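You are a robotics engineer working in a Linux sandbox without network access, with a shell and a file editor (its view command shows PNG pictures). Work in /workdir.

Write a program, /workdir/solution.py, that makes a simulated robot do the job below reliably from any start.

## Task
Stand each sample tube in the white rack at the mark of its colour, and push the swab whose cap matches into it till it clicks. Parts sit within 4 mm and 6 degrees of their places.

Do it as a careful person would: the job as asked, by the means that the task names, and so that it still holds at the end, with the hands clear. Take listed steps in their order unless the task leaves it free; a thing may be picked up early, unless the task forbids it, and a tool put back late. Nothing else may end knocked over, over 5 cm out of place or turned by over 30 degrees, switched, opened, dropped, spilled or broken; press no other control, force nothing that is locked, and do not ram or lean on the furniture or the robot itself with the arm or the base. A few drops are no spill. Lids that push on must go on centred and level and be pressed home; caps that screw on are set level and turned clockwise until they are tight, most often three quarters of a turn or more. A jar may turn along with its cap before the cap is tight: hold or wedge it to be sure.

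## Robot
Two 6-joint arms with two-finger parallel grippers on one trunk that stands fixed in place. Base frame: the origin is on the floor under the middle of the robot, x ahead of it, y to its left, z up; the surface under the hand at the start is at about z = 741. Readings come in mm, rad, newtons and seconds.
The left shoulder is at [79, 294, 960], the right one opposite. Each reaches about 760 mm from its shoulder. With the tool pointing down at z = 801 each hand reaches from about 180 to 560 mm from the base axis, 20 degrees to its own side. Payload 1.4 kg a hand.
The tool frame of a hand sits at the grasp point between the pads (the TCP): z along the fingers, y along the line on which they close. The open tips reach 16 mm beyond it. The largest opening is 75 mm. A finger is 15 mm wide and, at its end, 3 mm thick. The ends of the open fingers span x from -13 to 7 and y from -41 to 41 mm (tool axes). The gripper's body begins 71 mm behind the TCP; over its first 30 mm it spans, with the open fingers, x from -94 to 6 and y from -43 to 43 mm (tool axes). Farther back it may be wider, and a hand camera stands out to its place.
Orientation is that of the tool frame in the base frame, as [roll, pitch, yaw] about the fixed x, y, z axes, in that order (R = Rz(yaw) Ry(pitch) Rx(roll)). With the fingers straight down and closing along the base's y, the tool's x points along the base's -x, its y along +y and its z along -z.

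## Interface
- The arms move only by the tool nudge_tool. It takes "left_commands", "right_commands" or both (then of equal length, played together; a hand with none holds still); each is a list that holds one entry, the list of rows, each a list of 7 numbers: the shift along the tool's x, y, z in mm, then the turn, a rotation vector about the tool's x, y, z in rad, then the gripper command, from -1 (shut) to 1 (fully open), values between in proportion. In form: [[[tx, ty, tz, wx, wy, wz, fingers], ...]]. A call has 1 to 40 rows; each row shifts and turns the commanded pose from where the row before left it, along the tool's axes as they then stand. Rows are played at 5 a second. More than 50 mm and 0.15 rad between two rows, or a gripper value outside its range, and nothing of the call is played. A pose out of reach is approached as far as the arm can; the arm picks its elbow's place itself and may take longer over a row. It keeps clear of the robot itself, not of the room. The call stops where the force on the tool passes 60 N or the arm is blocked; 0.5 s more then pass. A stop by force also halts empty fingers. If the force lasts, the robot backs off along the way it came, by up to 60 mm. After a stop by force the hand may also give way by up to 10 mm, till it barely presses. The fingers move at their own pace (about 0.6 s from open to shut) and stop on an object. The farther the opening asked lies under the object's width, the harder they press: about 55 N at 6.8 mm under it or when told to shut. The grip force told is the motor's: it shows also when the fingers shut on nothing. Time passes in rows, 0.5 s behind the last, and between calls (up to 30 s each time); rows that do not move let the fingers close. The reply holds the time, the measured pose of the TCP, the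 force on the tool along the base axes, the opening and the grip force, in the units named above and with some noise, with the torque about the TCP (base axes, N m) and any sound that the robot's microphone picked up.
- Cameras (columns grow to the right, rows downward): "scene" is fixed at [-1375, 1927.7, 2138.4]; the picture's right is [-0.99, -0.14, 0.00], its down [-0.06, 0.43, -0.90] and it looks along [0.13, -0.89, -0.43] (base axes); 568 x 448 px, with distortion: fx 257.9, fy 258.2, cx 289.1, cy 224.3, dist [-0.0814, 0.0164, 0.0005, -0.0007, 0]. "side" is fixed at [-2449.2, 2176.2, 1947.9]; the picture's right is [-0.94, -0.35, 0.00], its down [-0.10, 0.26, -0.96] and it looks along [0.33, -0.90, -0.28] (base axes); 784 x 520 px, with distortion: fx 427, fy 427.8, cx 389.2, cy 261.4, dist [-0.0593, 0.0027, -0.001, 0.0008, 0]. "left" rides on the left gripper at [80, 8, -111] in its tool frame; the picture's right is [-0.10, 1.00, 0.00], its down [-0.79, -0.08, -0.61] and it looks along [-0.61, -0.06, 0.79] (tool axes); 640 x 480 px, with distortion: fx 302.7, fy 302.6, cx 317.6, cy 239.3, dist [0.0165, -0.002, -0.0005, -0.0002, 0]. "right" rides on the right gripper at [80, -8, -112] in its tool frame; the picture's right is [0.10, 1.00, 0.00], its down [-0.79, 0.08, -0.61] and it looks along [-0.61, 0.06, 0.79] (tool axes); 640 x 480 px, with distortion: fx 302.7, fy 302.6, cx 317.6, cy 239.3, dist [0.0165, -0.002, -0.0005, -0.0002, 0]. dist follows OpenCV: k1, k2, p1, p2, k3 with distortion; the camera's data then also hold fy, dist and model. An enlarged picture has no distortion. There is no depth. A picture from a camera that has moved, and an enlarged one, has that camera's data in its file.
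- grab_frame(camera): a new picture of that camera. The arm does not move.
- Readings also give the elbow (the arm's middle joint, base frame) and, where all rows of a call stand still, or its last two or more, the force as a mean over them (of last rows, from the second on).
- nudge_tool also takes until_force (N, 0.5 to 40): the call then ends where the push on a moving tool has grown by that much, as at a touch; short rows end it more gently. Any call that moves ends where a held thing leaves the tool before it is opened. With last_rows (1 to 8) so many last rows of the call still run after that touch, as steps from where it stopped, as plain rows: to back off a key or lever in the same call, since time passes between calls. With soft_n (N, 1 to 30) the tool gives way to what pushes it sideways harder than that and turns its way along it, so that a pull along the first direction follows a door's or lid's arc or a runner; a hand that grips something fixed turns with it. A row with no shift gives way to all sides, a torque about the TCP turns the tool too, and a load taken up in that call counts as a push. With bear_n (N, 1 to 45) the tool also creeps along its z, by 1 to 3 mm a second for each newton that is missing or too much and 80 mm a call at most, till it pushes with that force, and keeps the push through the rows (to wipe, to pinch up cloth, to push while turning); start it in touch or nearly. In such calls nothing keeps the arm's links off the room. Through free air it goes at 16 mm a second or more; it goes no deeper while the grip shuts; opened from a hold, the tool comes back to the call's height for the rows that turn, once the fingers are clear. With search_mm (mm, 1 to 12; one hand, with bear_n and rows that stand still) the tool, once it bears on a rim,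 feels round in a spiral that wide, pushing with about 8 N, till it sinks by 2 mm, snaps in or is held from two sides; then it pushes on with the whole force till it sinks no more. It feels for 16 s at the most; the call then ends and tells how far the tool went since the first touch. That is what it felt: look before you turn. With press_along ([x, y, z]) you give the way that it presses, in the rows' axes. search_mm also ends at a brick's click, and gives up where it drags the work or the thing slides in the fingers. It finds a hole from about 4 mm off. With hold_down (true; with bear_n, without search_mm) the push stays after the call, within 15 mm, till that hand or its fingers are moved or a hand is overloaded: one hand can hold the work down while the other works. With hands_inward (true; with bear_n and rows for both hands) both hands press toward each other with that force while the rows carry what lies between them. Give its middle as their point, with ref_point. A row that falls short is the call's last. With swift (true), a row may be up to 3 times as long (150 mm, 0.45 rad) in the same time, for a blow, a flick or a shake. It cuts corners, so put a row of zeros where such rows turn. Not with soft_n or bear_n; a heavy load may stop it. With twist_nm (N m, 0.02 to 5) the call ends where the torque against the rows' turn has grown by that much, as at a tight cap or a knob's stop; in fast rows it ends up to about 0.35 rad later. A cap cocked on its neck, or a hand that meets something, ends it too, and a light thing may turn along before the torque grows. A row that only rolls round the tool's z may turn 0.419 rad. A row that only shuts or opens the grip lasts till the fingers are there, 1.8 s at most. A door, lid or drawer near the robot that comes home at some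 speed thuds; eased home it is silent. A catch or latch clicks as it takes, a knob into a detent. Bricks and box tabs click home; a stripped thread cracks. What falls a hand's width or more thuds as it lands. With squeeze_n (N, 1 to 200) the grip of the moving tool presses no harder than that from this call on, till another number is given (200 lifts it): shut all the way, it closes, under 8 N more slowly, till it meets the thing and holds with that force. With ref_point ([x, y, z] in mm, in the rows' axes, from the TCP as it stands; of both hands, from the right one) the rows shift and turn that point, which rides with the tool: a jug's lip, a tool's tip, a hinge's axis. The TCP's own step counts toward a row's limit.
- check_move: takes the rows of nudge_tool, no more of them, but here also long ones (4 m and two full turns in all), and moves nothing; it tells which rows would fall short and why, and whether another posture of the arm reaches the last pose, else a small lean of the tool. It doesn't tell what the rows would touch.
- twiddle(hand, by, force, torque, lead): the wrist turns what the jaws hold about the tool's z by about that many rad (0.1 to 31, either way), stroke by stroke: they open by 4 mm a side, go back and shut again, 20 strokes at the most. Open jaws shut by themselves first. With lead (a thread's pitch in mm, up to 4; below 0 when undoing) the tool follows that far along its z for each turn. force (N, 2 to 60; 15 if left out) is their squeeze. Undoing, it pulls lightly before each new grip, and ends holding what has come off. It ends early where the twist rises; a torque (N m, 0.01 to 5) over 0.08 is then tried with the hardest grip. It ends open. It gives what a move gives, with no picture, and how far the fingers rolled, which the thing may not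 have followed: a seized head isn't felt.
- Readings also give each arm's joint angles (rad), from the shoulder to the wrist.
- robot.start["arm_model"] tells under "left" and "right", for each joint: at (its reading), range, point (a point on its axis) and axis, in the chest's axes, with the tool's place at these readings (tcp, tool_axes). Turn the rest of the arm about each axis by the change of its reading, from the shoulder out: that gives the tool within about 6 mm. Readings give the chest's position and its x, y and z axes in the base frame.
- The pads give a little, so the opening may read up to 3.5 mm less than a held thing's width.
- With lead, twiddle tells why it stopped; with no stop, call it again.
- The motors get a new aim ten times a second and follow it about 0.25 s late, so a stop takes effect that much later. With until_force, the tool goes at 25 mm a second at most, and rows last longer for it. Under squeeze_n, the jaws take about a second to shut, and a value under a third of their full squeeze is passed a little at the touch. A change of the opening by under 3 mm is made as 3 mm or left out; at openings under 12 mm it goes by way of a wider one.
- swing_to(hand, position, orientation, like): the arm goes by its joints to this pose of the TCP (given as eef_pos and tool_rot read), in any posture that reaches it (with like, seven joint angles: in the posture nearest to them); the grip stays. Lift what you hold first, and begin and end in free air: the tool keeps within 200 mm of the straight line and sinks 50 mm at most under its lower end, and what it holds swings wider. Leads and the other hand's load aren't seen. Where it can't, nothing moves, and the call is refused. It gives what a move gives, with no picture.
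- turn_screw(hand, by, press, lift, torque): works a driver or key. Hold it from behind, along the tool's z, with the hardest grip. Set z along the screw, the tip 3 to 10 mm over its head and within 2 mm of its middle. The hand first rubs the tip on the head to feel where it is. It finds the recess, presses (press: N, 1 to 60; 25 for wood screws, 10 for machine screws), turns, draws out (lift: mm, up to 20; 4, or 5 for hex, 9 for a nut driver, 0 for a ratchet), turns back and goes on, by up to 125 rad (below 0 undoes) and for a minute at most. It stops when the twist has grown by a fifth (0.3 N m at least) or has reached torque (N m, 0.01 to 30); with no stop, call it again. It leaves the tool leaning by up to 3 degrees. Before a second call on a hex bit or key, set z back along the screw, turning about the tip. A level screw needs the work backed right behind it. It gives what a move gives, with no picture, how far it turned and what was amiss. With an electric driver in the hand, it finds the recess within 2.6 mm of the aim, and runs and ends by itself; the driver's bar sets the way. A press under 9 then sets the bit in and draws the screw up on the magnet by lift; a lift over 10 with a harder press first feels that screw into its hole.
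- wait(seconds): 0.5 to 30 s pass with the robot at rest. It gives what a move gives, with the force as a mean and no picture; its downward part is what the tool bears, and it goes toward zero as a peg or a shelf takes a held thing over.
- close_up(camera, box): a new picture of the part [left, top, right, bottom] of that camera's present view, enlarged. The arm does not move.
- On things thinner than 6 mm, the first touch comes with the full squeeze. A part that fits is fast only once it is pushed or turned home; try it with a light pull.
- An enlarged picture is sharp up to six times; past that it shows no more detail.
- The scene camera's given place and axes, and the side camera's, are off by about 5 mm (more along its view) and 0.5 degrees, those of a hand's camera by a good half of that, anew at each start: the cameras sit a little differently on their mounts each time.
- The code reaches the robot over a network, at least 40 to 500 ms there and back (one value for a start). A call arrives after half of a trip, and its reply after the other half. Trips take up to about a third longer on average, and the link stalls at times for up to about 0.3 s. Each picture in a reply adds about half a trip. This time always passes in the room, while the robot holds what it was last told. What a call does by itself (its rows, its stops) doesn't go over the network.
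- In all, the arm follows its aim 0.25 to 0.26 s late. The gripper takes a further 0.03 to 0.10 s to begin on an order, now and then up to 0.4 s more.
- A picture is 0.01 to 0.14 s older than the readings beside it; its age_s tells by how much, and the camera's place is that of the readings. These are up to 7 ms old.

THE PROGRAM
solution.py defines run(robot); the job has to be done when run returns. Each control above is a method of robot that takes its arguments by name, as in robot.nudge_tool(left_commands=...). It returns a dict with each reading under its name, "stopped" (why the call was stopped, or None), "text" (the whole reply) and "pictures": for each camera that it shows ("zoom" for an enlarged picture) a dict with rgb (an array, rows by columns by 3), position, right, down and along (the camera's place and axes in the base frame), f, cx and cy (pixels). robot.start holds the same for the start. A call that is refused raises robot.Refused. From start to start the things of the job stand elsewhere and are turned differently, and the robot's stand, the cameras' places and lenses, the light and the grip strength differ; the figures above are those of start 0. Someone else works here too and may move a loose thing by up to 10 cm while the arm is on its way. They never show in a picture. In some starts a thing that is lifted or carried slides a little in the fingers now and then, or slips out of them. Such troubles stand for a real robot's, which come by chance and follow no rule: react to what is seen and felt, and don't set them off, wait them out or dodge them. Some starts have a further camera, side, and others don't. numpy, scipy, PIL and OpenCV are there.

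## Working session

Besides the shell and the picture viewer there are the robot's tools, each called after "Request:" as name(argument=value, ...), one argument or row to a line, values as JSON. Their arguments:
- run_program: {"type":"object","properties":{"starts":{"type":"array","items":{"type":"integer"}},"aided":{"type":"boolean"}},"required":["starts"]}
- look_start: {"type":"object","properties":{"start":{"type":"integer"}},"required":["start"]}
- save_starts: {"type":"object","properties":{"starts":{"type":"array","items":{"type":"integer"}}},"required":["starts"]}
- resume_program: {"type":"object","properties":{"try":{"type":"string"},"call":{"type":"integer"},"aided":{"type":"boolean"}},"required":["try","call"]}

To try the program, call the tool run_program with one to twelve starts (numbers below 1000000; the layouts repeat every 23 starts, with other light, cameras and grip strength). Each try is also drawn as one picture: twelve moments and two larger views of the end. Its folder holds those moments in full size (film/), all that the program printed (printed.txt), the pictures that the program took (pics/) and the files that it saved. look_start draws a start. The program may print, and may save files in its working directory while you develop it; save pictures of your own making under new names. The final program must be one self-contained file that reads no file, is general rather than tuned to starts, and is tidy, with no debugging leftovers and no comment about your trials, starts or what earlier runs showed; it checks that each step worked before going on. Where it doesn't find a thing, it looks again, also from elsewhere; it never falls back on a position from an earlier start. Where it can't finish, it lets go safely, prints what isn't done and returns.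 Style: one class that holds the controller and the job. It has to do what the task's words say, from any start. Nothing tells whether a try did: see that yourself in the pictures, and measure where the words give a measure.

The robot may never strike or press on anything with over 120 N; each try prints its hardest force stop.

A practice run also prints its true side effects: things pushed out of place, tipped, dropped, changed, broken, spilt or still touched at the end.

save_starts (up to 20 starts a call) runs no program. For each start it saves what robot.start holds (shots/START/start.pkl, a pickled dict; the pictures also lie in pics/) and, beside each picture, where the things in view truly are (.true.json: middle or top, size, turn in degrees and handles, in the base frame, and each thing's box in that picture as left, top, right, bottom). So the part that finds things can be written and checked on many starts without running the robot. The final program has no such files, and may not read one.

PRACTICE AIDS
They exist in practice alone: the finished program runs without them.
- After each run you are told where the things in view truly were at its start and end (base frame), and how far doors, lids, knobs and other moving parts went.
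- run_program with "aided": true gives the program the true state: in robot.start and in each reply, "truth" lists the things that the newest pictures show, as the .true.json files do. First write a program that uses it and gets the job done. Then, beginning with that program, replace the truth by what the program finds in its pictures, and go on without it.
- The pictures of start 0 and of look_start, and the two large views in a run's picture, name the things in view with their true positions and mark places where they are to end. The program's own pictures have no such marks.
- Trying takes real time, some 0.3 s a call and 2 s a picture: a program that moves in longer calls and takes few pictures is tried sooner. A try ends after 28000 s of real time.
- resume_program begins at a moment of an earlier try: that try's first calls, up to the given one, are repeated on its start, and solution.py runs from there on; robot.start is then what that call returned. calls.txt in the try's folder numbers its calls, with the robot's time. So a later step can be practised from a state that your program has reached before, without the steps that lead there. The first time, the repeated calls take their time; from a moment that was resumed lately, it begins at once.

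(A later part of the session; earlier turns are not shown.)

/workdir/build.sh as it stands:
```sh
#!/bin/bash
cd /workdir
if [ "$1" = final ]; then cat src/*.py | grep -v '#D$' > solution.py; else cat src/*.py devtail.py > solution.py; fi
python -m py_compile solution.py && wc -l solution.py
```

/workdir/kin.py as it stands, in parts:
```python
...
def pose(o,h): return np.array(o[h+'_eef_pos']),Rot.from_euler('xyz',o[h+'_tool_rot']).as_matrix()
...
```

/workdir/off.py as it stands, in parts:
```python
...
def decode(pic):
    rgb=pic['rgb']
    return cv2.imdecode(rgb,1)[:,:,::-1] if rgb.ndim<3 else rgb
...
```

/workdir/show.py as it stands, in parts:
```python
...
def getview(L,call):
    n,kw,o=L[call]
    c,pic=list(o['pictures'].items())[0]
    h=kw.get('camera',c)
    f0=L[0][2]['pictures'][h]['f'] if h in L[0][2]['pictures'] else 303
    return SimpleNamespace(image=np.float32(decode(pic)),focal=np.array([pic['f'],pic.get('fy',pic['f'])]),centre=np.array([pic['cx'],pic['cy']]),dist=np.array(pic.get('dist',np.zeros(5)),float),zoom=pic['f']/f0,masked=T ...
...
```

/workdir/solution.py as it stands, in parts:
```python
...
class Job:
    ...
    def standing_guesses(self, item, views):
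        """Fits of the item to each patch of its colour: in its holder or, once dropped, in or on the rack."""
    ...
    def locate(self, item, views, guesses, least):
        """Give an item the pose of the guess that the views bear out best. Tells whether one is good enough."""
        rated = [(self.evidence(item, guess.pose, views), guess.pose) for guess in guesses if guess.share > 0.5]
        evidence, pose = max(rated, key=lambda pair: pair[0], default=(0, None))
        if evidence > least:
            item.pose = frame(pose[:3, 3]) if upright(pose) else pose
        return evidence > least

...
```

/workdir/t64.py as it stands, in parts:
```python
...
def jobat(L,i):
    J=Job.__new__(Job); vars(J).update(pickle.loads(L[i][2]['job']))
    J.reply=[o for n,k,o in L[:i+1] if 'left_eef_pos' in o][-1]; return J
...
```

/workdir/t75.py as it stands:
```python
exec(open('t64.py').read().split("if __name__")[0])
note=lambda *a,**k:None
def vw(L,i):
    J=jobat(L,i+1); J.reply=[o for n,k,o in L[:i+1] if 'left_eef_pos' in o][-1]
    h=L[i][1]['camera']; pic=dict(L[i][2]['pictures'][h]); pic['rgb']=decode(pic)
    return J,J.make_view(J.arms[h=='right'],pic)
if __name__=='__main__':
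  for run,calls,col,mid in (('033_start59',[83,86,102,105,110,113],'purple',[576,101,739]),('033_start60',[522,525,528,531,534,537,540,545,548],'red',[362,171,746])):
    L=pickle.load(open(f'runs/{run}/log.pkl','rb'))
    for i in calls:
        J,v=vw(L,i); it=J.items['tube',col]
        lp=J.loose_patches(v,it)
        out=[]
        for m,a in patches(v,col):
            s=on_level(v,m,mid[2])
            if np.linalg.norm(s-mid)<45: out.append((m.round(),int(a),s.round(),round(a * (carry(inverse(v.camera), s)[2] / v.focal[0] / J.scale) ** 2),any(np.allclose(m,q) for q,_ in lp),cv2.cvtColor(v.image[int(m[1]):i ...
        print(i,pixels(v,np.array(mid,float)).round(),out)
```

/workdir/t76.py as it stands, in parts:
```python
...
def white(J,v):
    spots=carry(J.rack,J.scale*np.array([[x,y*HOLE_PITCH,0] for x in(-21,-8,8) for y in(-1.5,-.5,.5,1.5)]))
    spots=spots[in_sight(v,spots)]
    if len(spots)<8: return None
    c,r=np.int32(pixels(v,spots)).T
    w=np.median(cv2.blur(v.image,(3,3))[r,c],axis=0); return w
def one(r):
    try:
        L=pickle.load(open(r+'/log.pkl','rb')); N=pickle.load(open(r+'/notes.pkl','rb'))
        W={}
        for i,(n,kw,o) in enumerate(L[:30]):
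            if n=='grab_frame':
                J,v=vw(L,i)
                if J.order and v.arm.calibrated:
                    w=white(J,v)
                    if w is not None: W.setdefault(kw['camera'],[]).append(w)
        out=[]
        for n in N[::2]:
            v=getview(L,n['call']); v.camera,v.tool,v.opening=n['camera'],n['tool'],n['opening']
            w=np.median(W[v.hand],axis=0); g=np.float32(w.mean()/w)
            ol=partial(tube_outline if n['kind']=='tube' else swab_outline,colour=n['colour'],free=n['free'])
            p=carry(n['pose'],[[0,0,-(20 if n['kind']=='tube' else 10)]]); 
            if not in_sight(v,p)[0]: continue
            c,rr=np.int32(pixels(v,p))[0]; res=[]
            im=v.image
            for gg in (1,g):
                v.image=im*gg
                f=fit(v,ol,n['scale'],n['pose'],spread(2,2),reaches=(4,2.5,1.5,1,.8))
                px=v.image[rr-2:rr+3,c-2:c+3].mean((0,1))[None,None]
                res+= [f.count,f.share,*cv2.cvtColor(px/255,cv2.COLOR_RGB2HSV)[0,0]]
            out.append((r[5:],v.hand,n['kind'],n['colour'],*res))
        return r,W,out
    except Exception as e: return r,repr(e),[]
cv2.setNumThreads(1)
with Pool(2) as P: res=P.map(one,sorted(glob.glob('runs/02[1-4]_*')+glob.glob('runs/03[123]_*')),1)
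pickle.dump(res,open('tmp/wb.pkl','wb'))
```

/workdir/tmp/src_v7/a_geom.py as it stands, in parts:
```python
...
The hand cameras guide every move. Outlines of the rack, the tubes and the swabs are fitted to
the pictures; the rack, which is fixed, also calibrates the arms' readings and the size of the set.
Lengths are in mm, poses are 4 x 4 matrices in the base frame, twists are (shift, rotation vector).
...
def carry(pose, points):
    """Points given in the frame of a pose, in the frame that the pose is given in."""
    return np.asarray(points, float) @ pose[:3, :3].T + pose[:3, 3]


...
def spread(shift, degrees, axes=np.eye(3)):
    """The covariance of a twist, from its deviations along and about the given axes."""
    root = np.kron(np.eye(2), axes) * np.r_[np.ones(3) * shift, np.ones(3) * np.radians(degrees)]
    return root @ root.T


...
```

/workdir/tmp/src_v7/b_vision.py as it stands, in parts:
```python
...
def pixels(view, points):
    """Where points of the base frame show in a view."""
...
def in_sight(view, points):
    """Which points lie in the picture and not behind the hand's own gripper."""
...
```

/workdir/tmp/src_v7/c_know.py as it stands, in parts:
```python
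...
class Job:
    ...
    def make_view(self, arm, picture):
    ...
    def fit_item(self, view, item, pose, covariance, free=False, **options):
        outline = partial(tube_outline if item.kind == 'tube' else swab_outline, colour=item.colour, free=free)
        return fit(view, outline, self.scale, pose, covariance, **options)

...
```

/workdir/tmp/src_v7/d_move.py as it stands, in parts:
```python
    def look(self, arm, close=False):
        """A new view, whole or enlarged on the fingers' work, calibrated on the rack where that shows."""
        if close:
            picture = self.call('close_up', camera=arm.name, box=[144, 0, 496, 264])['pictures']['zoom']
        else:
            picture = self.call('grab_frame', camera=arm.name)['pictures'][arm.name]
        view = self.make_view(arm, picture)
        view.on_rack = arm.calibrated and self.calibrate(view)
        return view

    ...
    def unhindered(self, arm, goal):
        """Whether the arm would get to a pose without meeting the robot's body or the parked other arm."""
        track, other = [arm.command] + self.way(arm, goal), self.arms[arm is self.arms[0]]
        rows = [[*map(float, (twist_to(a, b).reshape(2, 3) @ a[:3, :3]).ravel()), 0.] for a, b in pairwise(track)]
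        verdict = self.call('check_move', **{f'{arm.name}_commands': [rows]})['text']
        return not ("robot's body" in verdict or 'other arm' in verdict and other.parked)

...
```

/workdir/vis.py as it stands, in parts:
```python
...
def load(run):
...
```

View /workdir/tmp/s1.png

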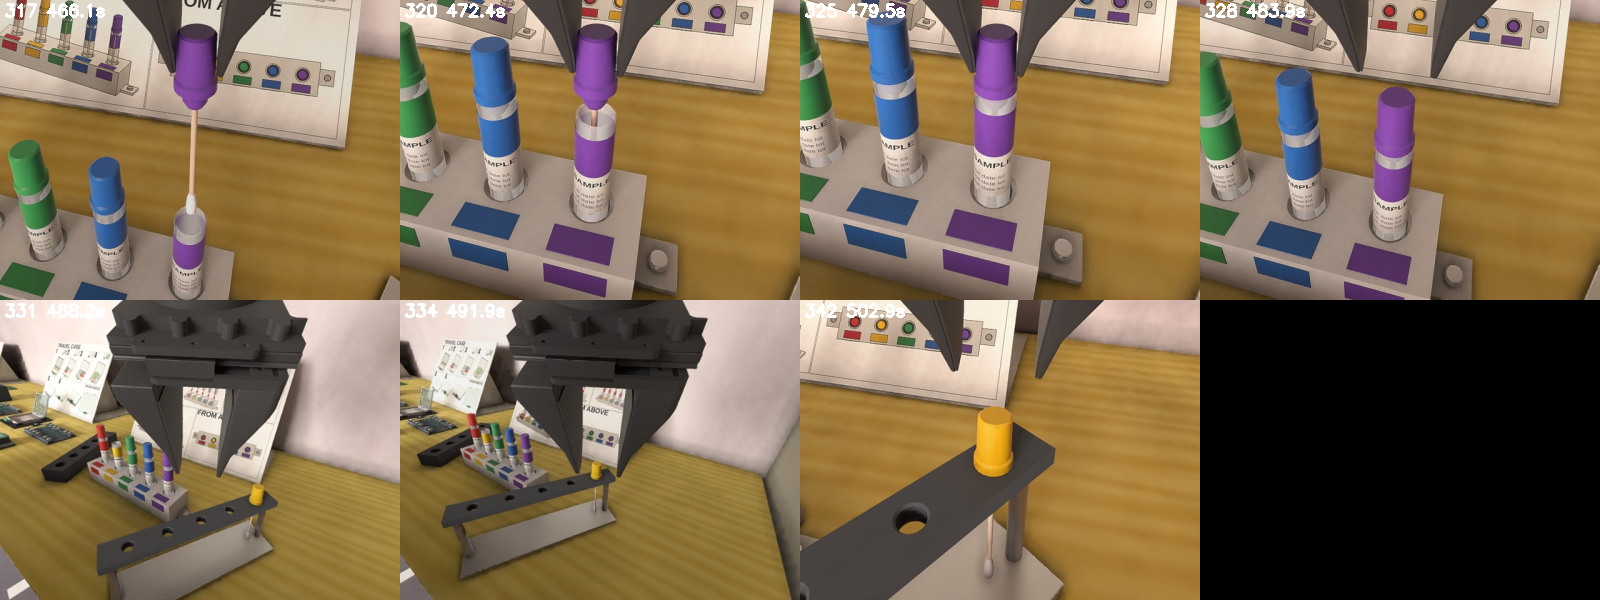

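View /workdir/tmp/s2.png

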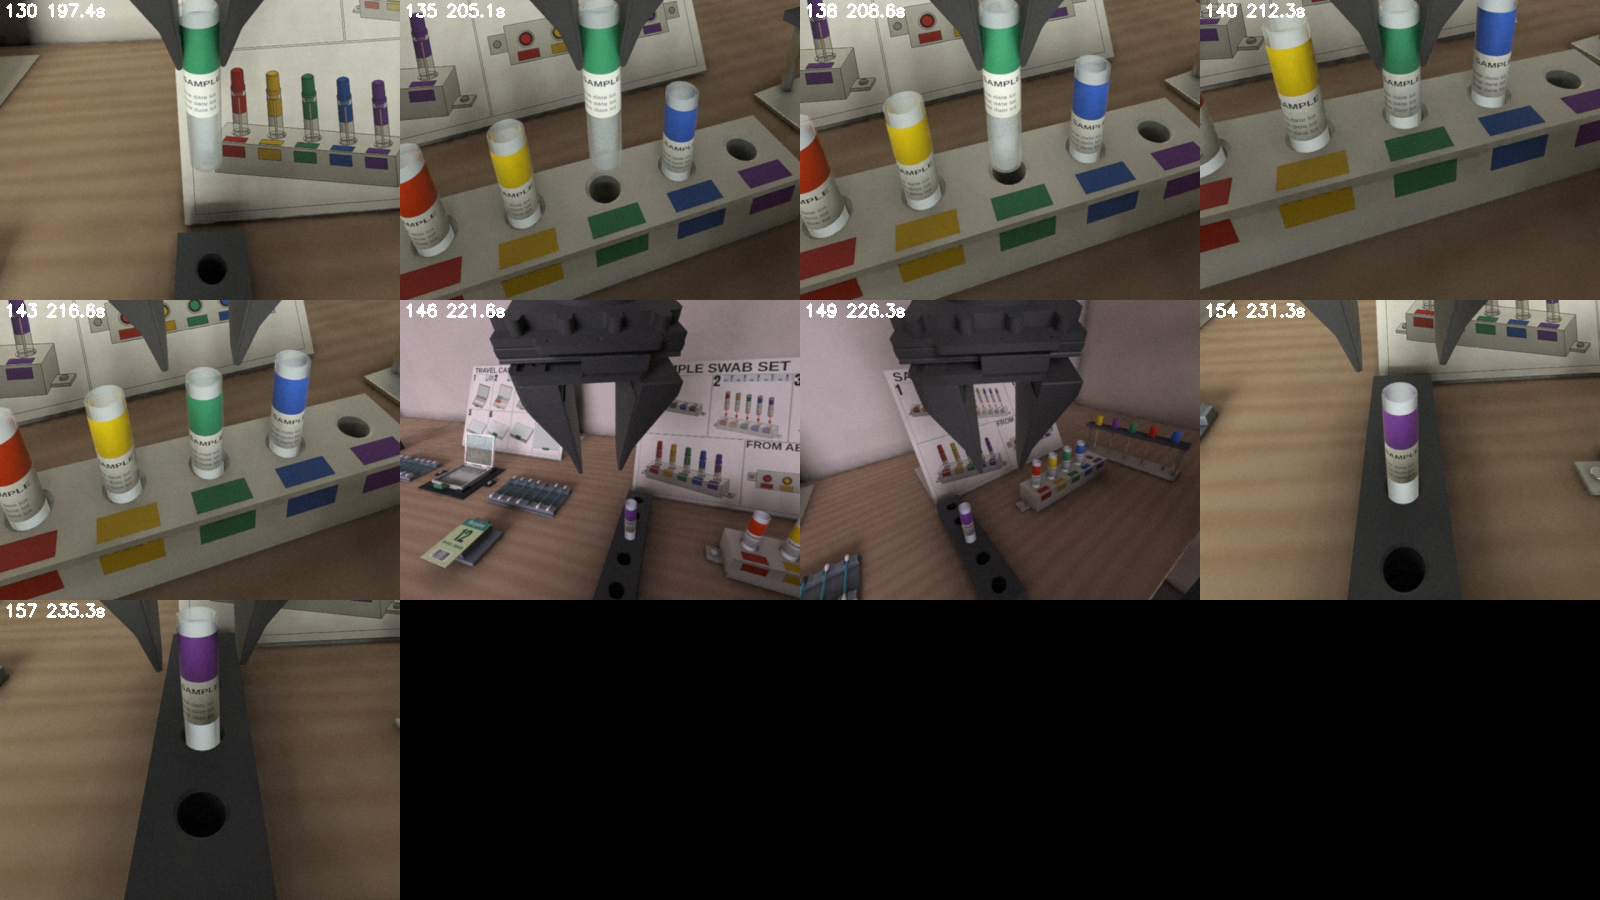

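View /workdir/tmp/s3.png

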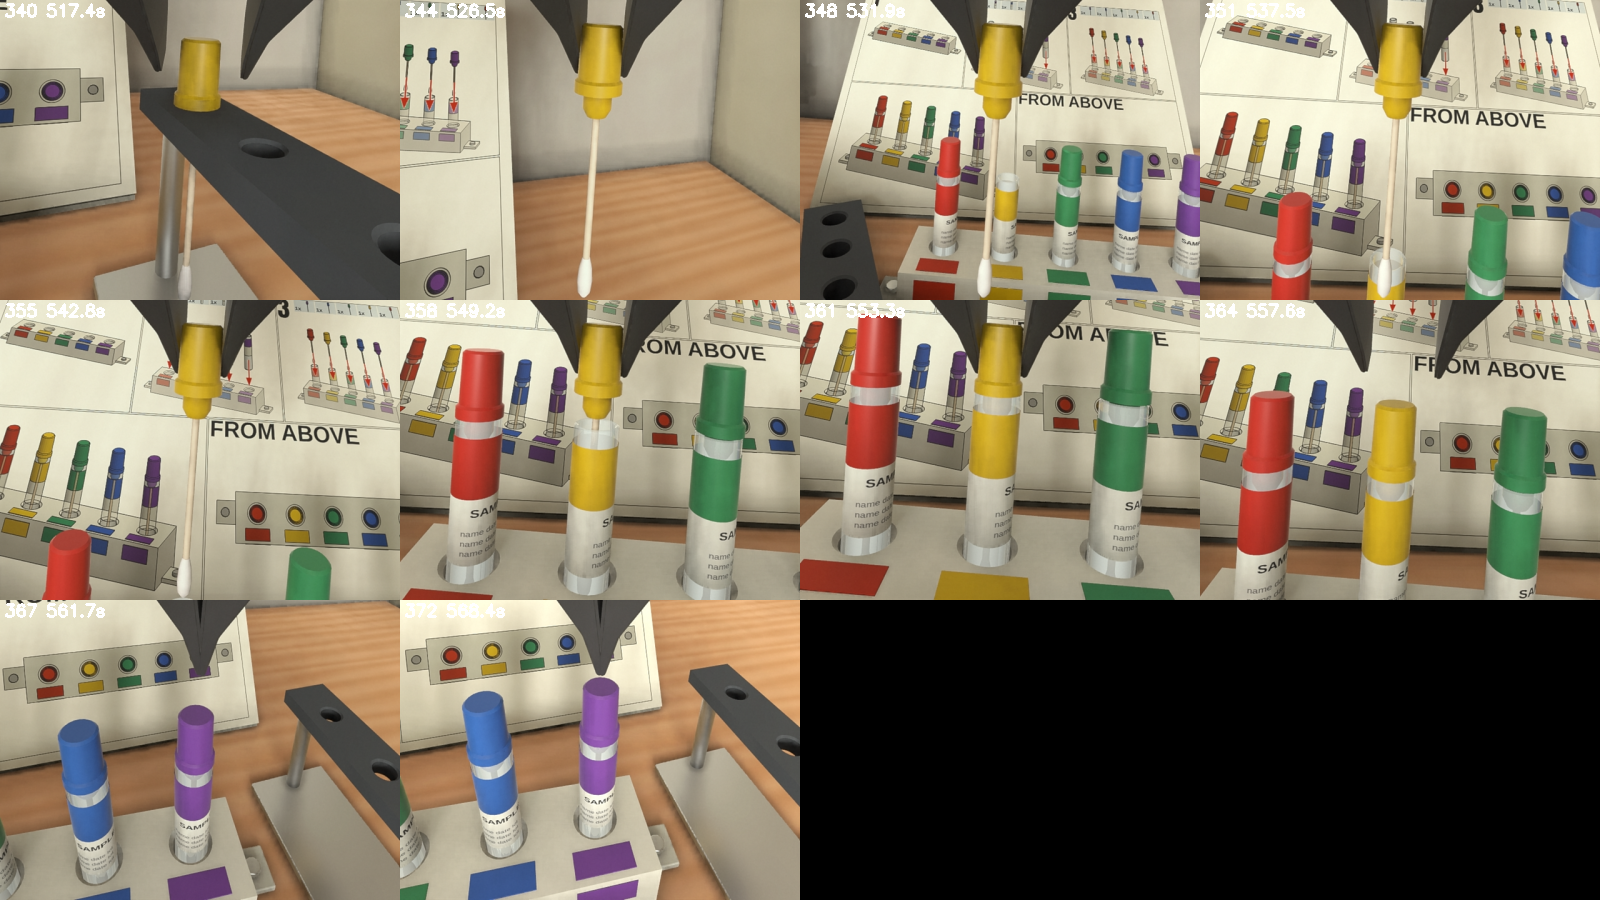

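```bash
cd /workdir && cat > t77.py <<'EOF'
exec(open('t76.py').read().split("def one")[0])
def one(r):
    try:
        L=pickle.load(open(r+'/log.pkl','rb')); N=pickle.load(open(r+'/notes.pkl','rb'))
        first=next(i for i,x in enumerate(L) if x[0] in('check_move','close_up'))
        J=jobat(L,first); views=[]
        for i,(n,kw,o) in enumerate(L[:first]):
            if n=='grab_frame':
                J.reply=[o for n,k,o in L[:i+1] if 'left_eef_pos' in o][-1]
                h=kw['camera']; pic=dict(o['pictures'][h]); pic['rgb']=decode(pic); views.append(J.make_view(J.arms[h=='right'],pic))
        W={}
        for v in views:
            w=white(J,v)
            if w is not None: W.setdefault(v.arm.name,[]).append(w)
        out=[]
        def hsv(v,p,w,k):
            c,rr=np.int32(pixels(v,p)+.5)[0]; px=v.image[rr-k:rr+k+1,c-k:c+k+1].mean((0,1))[None,None]
            return [*cv2.cvtColor(px/255,cv2.COLOR_RGB2HSV)[0,0],*cv2.cvtColor(np.float32(px*w.mean()/w)/255,cv2.COLOR_RGB2HSV)[0,0]]
        for v in views:
            w=np.median(W[v.arm.name],0)
            for it in J.items.values():
                if it.pose is None: continue
                f=J.fit_item(v,it,it.pose,spread([3,3,1.5],1),reaches=(4,2,1))
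                p=carry(f.pose,[[0,0,-it.middle]])
                if f.share>.55 and f.count>15 and in_sight(v,p)[0]: out.append((r[5:],v.arm.name,it.kind,it.colour,*hsv(v,p,w,1)))
        Z=[]
        for n in N[::2]:
            v=getview(L,n['call']); v.camera,v.tool,v.opening=n['camera'],n['tool'],n['opening']
            w=white(SimpleNamespace(rack=n['rack'],scale=n['scale']),v)
            if w is not None: W.setdefault('z'+v.hand,[]).append(w)
            p=carry(n['pose'],[[0,0,-(20 if n['kind']=='tube' else 10)]])
            if in_sight(v,p)[0]: Z.append((n,v,p))
        for n,v,p in Z:
            if 'z'+v.hand in W: out.append((r[5:],'z'+v.hand,n['kind'],n['colour'],*hsv(v,p,np.median(W['z'+v.hand],0),3)))
        for v in views: v.image=np.uint8(v.image)
        J.reply={k:x for k,x in J.reply.items() if k not in('pictures','job')}
        pickle.dump((J,views),open(f'tmp/sv_{r[5:]}.pkl','wb'))
        return r,W,out
    except Exception as e: return r,repr(e),[]
cv2.setNumThreads(1)
with Pool(2) as P: res=P.map(one,sorted(glob.glob('runs/02[1-4]_*')+glob.glob('runs/03[12356]_*')),1)
pickle.dump(res,open('tmp/wb.pkl','wb'))
EOF
timeout 570 python t77.py; cat > t78.py <<'EOF'
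import pickle,numpy as np
np.set_printoptions(precision=2,suppress=True,linewidth=200)
res=pickle.load(open('/workdir/tmp/wb.pkl','rb'))
print(len(res),[ (r,W) for r,W,o in res if isinstance(W,str)][:3])
for r,W,o in res[::8]:
    if not isinstance(W,str): print(r,{h:(np.median(w,0)/np.median(w,0).mean()).astype(float).round(2).tolist() for h,w in W.items()})
A=[x for r,W,o in res for x in o]
for z in (0,1):
 for col,h0 in dict(red=0,yellow=44,green=132,blue=218,purple=278).items():
    D={}
    for x in A:
        if x[3]==col and (x[1][0]=='z')==z: D.setdefault(x[:3],[]).append(x[4:])
    M=[]
    for k,v in D.items():
        v=np.array(v); v[:,[0,3]]=(v[:,[0,3]]-h0+180)%360-180
        if len(v)>1: M.append(np.median(v,0))
    M=np.array(M)
    print(z,col,len(M),'hue',np.percentile(M[:,0],[0,3,50,97,100]).round(),'->',np.percentile(M[:,3],[0,3,50,97,100]).round(),'sd',M[:,[0,3]].std(0).round(1),'sat3%',np.percentile(M[:,[1,4]],3,axis=0))
EOF
python t78.py
```

```text
51 []
runs/021_start101 {'left': [1.14, 1.0, 0.86], 'right': [1.06, 1.01, 0.93], 'zleft': [1.11, 1.01, 0.88], 'zright': [1.08, 1.02, 0.9]}
runs/022_start124 {'left': [1.08, 1.03, 0.88], 'right': [1.14, 0.98, 0.88], 'zleft': [0.99, 1.04, 0.97], 'zright': [1.03, 1.03, 0.94]}
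runs/024_start139 {'left': [1.12, 1.01, 0.87], 'right': [1.02, 1.05, 0.92], 'zleft': [1.05, 1.0, 0.94], 'zright': [1.03, 1.0, 0.97]}
runs/031_start36 {'left': [1.18, 0.95, 0.87], 'right': [1.19, 1.0, 0.81], 'zleft': [1.12, 1.0, 0.88], 'zright': [1.17, 1.0, 0.83]}
runs/032_start42 {'left': [1.1, 1.0, 0.9], 'right': [1.09, 1.02, 0.89], 'zleft': [1.08, 1.0, 0.92], 'zright': [1.08, 1.0, 0.93]}
runs/033_start62 {'left': [1.1, 0.99, 0.91], 'right': [1.14, 1.01, 0.85], 'zleft': [1.1, 1.02, 0.89], 'zright': [1.11, 1.01, 0.88]}
runs/036_start82 {'left': [1.07, 1.02, 0.91], 'right': [1.05, 0.99, 0.96], 'zleft': [1.08, 1.03, 0.89], 'zright': [1.06, 1.03, 0.91]}
0 red 80 hue [-81.  -4.   4.  12.  21.] -> [-73. -46.   2.  10.  11.] sd [10.4 14.6] sat3% [0.49 0.48]
0 yellow 75 hue [-10.  -8.  -2.   6.   7.] -> [-4. -3.  2.  8. 10.] sd [3.9 2.8] sat3% [0.74 0.69]
0 green 94 hue [-22. -18.  -1.  14.  41.] -> [-6. -1. 10. 20. 31.] sd [8.7 5.8] sat3% [0.38 0.45]
0 blue 61 hue [-5. -3.  1.  6. 10.] -> [-3. -0.  3.  6.  6.] sd [3.  1.9] sat3% [0.5  0.61]
0 purple 91 hue [-14. -11.   1.  22.  25.] -> [-23. -16. -11.  -1.   1.] sd [8.9 4.4] sat3% [0.45 0.5 ]
1 red 128 hue [-10.  -6.   2.   9.  14.] -> [-58. -11.  -1.   9.  11.] sd [4.4 7.1] sat3% [0.45 0.41]
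1 yellow 121 hue [-18.  -7.   2.  13.  16.] -> [-14.  -3.   4.  15.  31.] sd [5.4 5.4] sat3% [0.44 0.39]
1 green 123 hue [-31. -10.   6.  17.  27.] -> [-1.  5. 14. 22. 37.] sd [8.1 5.3] sat3% [0.32 0.35]
1 blue 122 hue [-10.  -5.   1.  15. 117.] -> [-5. -3.  2.  6.  7.] sd [15.2  2.2] sat3% [0.29 0.39]
1 purple 123 hue [-75. -14.  -2.  32.  86.] -> [-59. -19. -11.  -6.  52.] sd [15.2 11. ] sat3% [0.26 0.26]
```

```bash
cd /workdir && cat > t79.py <<'EOF'
exec(open('t76.py').read().split("def one")[0])
def one(f):
    J0,views=pickle.load(open(f,'rb')); out=[]
    ref={k:it.pose for k,it in J0.items.items()}
    raw=[np.float32(v.image) for v in views]; W={}
    for v,im in zip(views,raw):
        v.image=im; w=white(J0,v)
        if w is not None: W.setdefault(v.arm.name,[]).append(w/w.mean())
    for target in (None,np.array([1.08,1.01,0.91])):
        for v,im in zip(views,raw): v.image=im if target is None else im*np.float32(target/np.median(W[v.arm.name],0))
        E={}
        def nt(*a,**k):
            if a[0]=='store': E[a[1]]=a[2]
        globals()['note']=nt
        for it in J0.items.values(): it.pose=it.holder=None
        for least,item in product((15,4),J0.items.values()):
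            if item.pose is None and J0.locate(item,views,J0.standing_guesses(item,views),least): item.holder=item.pose[:2,3]
        out.append({it.name:(E[it.name],None if it.pose is None or ref[k] is None else float(np.linalg.norm((it.pose-ref[k])[:3,3]))) for k,it in J0.items.items()})
    return f[7:-4],out
cv2.setNumThreads(1)
with Pool(2) as P: res=P.map(one,sorted(glob.glob('tmp/sv_*.pkl')),1)
for name in res[0][1][0]:
    a=np.array([[o[name][0] for o in out] for f,out in res]); print(name,np.sort(a[:,0])[:6],a[:,0].mean().round(),'->',np.sort(a[:,1])[:6],a[:,1].mean().round())
for k in (0,1): print([(f,n,v) for f,out in res for n,v in out[k].items() if v[1] is None or v[1]>12])
EOF
./build.sh >/dev/null; timeout 570 python t79.py; cp tmp/final_v7.py solution.py
```

```text
red tube [14 16 17 18 19 19] 45.0 -> [14 15 16 19 19 21] 45.0
yellow tube [ 4  5  5  6  6 10] 31.0 -> [0 4 4 5 6 9] 31.0
green tube [19 19 20 21 22 24] 51.0 -> [18 19 20 21 22 24] 52.0
blue tube [ 6 11 12 13 13 13] 36.0 -> [ 6  8 10 13 13 13] 36.0
purple tube [ 0  0 10 11 13 14] 40.0 -> [ 0  0 11 11 13 15] 40.0
red swab [ 6 10 12 13 13 13] 32.0 -> [ 7  8 11 13 13 14] 32.0
yellow swab [ 8  9 16 18 20 21] 39.0 -> [ 0  8 10 15 17 19] 38.0
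green swab [ 5 12 13 14 14 14] 30.0 -> [ 5 12 12 13 14 15] 30.0
blue swab [5 5 7 8 8 9] 28.0 -> [5 6 8 8 8 9] 28.0
purple swab [13 13 13 14 15 15] 29.0 -> [ 7 11 13 14 15 15] 29.0
[('021_start101', 'red tube', (29, 42.17393383774272)), ('021_start101', 'yellow tube', (14, 42.229067827626444)), ('021_start101', 'green tube', (47, 41.4111835510316)), ('021_start101', 'blue tube', (11, 42.47270867243166)), ('021_start101', 'purple tube', (0, None)), ('021_start101', 'red swab', (29, 76.96809985794378)), ('021_start101', 'yellow swab', (52, 78.40611793217543)), ('021_start101', 'green swab', (19, 73.70906032410389)), ('021_start101', 'blue swab', (33, 76.9364628146843)), ('021_start101', 'purple swab', (32, 76.90615682736079)), ('021_start102', 'red tube', (34, 47.187120988201414)), ('021_start102', 'yellow tube', (4, 42.25899620755796)), ('021_start102', 'green tube', (38, 42.40180802198335)), ('021_start102', 'blue tube', (12, 42.217731830788004)), ('021_start102', 'purple tube', (26, 42.76632092515102)), ('021_start102', 'red swab', (28, 77.06607780529298)), ('021_start102', 'yellow swab', (33, 76.90493688283163)), ('021_start102', 'green swab', (14, 77.7448903238688)), ('021_start102', 'blue swab', (29, 76.96339464693051)), ('021_start102', 'purple swab', (15, 76.50890299287452)), ('021_start103', 'red tube', (40, 42.2522440856048)), ('021_start103', 'yellow tube', (13, 42.11294853073717)), ('021_start103', 'green tube', (26, 42.20589860572111)), ('021_start103', 'blue tube', (14, 42.23659213858316)), ('021_start103', 'purple tube', (38, 47.434375330652514)), ('021_start103', 'red swab', (20, 76.94620119154743)), ('021_start103', 'yellow swab', (49, 76.18610729714067)), ('021_start103', 'green swab', (33, 76.6312729733714)), ('021_start103', 'blue swab', (15, 76.98976748146181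)), ('021_start103', 'purple swab', (24, 77.00012230514169)), ('021_start69', 'red tube', (35, 42.22298521563324)), ('021_start69', 'yellow tube', (13, 42.25251572126723)), ('021_start69', 'green tube', (69, 40.345442812828544)), ('021_start69', 'blue tube', (13, 42.31851415639397)), ('021_start69', 'purple tube', (45, 42.3020013426878)), ('021_start69', 'red swab', (44, 77.02116536767862)), ('021_start69', 'yellow swab', (45, 74.54067631410729)), ('021_start69', 'green swab', (25, 76.93360805684411)), ('021_start69', 'blue swab', (34, 76.95761921493607)), ('021_start69', 'purple swab', (19, 77.25384179105906)), ('022_start119', 'green swab', (5, None)), ('022_start124', 'purple tube', (0, None)), ('033_start59', 'yellow tube', (5, None)), ('035_start63', 'blue swab', (5, None))]
[('021_start101', 'red tube', (29, 42.10333090086679)), ('021_start101', 'yellow tube', (14, 42.19765545867607)), ('021_start101', 'green tube', (47, 42.433978066065926)), ('021_start101', 'blue tube', (10, 42.41169096420182)), ('021_start101', 'purple tube', (0, None)), ('021_start101', 'red swab', (29, 77.07755751000133)), ('021_start101', 'yellow swab', (52, 78.15874387947386)), ('021_start101', 'green swab', (15, 76.95056871267057)), ('021_start101', 'blue swab', (32, 77.00944941587748)), ('021_start101', 'purple swab', (32, 76.97818009539026)), ('021_start102', 'red tube', (35, 41.89844409911987)), ('021_start102', 'yellow tube', (4, 42.263423008156806)), ('021_start102', 'green tube', (39, 42.56270571720812)), ('021_start102', 'blue tube', (8, 42.17685460720103)), ('021_start102', 'purple tube', (27, 42.215086758974785)), ('021_start102', 'red swab', (27, 77.04978623019672)), ('021_start102', 'yellow swab', (34, 77.02838317219401)), ('021_start102', 'green swab', (14, 77.78883733454143)),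 ('021_start102', 'blue swab', (28, 77.68576583952915)), ('021_start102', 'purple swab', (16, 77.76321309891935)), ('021_start103', 'red tube', (41, 38.22623870900027)), ('021_start103', 'yellow tube', (12, 42.08609459826181)), ('021_start103', 'green tube', (25, 42.286195148252936)), ('021_start103', 'blue tube', (14, 42.230457971513005)), ('021_start103', 'purple tube', (39, 42.31638576380154)), ('021_start103', 'red swab', (19, 76.91775553843591)), ('021_start103', 'yellow swab', (49, 77.06097864526954)), ('021_start103', 'green swab', (28, 76.58761021571031)), ('021_start103', 'blue swab', (16, 77.05936113358901)), ('021_start103', 'purple swab', (22, 77.02136173733157)), ('021_start69', 'red tube', (35, 42.22303588141747)), ('021_start69', 'yellow tube', (15, 42.022883093804246)), ('021_start69', 'green tube', (68, 40.332329282739515)), ('021_start69', 'blue tube', (13, 42.31485419848409)), ('021_start69', 'purple tube', (43, 42.30159127708391)), ('021_start69', 'red swab', (44, 77.01877551266497)), ('021_start69', 'yellow swab', (46, 74.5183964230305)), ('021_start69', 'green swab', (25, 77.26560030981499)), ('021_start69', 'blue swab', (34, 76.96883375646414)), ('021_start69', 'purple swab', (20, 76.75592033836823)), ('022_start119', 'green swab', (5, None)), ('022_start124', 'purple tube', (0, None)), ('023_start125', 'yellow swab', (0, None)), ('024_start140', 'yellow tube', (0, None)), ('033_start59', 'yellow tube', (36, None)), ('035_start63', 'blue swab', (8, None))]
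```

```bash
cd /workdir && md5sum solution.py tmp/final_v7.py && wc -l solution.py && python -c "import ast;ast.parse(open('solution.py').read());print('ok')" && grep -n "open(\|truth\|imwrite\|\.save(" solution.py | head; grep -n "^class \|^def " solution.py
```

```text
fd761f28261a1006c6077f23ebefe5d4  solution.py
fd761f28261a1006c6077f23ebefe5d4  tmp/final_v7.py
1356 solution.py
ok
54:def turn(vector):
59:def skew(v):
63:def unit(v):
67:def frame(position=(0, 0, 0), rotation=np.eye(3)):
73:def inverse(pose):
77:def carry(pose, points):
82:def shifted(pose, shift):
86:def twisted(pose, twist):
90:def twist_to(start, end):
95:def spread(shift, degrees, axes=np.eye(3)):
101:def aligned(rotation, axis):
107:def upright(pose, degrees=8):
111:def lying(yaw, rise=0.):
116:def attitude(yaw, tilt):
122:def finger_hull():
131:def gaps(points, boxes):
142:def forward(arm, angles):
154:def solve(arm, pose, angles, margin=0.):
172:def segment(start, end, out, kind, count):
178:def flanks(eye, top, bottom, kind, count):
188:def ring(eye, radius, height, out, kind, angles=np.linspace(-1, 1, 7)):
195:def end(eye, circles, out, kind, count=7):
202:def tube_outline(eye, colour, free):
213:def swab_outline(eye, colour, free):
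229:def finger_outline(opening):
240:def rack_outline(eye, order):
259:def pixels(view, points):
268:def on_level(view, pixel, height):
277:def crossing(first, pixel, second, other):
285:def in_sight(view, points):
297:def likeness(rgb, kind):
307:def patches(view, colour):
315:def find_edges(view, pixel, normal, kind, reach):
342:def rack_guesses(view, height):
359:def fit(view, outline, scale, prior, covariance, start=None, reaches=(6, 4, 2.5, 1.5, 1, 0.8)):
396:class Job:
1355:def run(robot):
```

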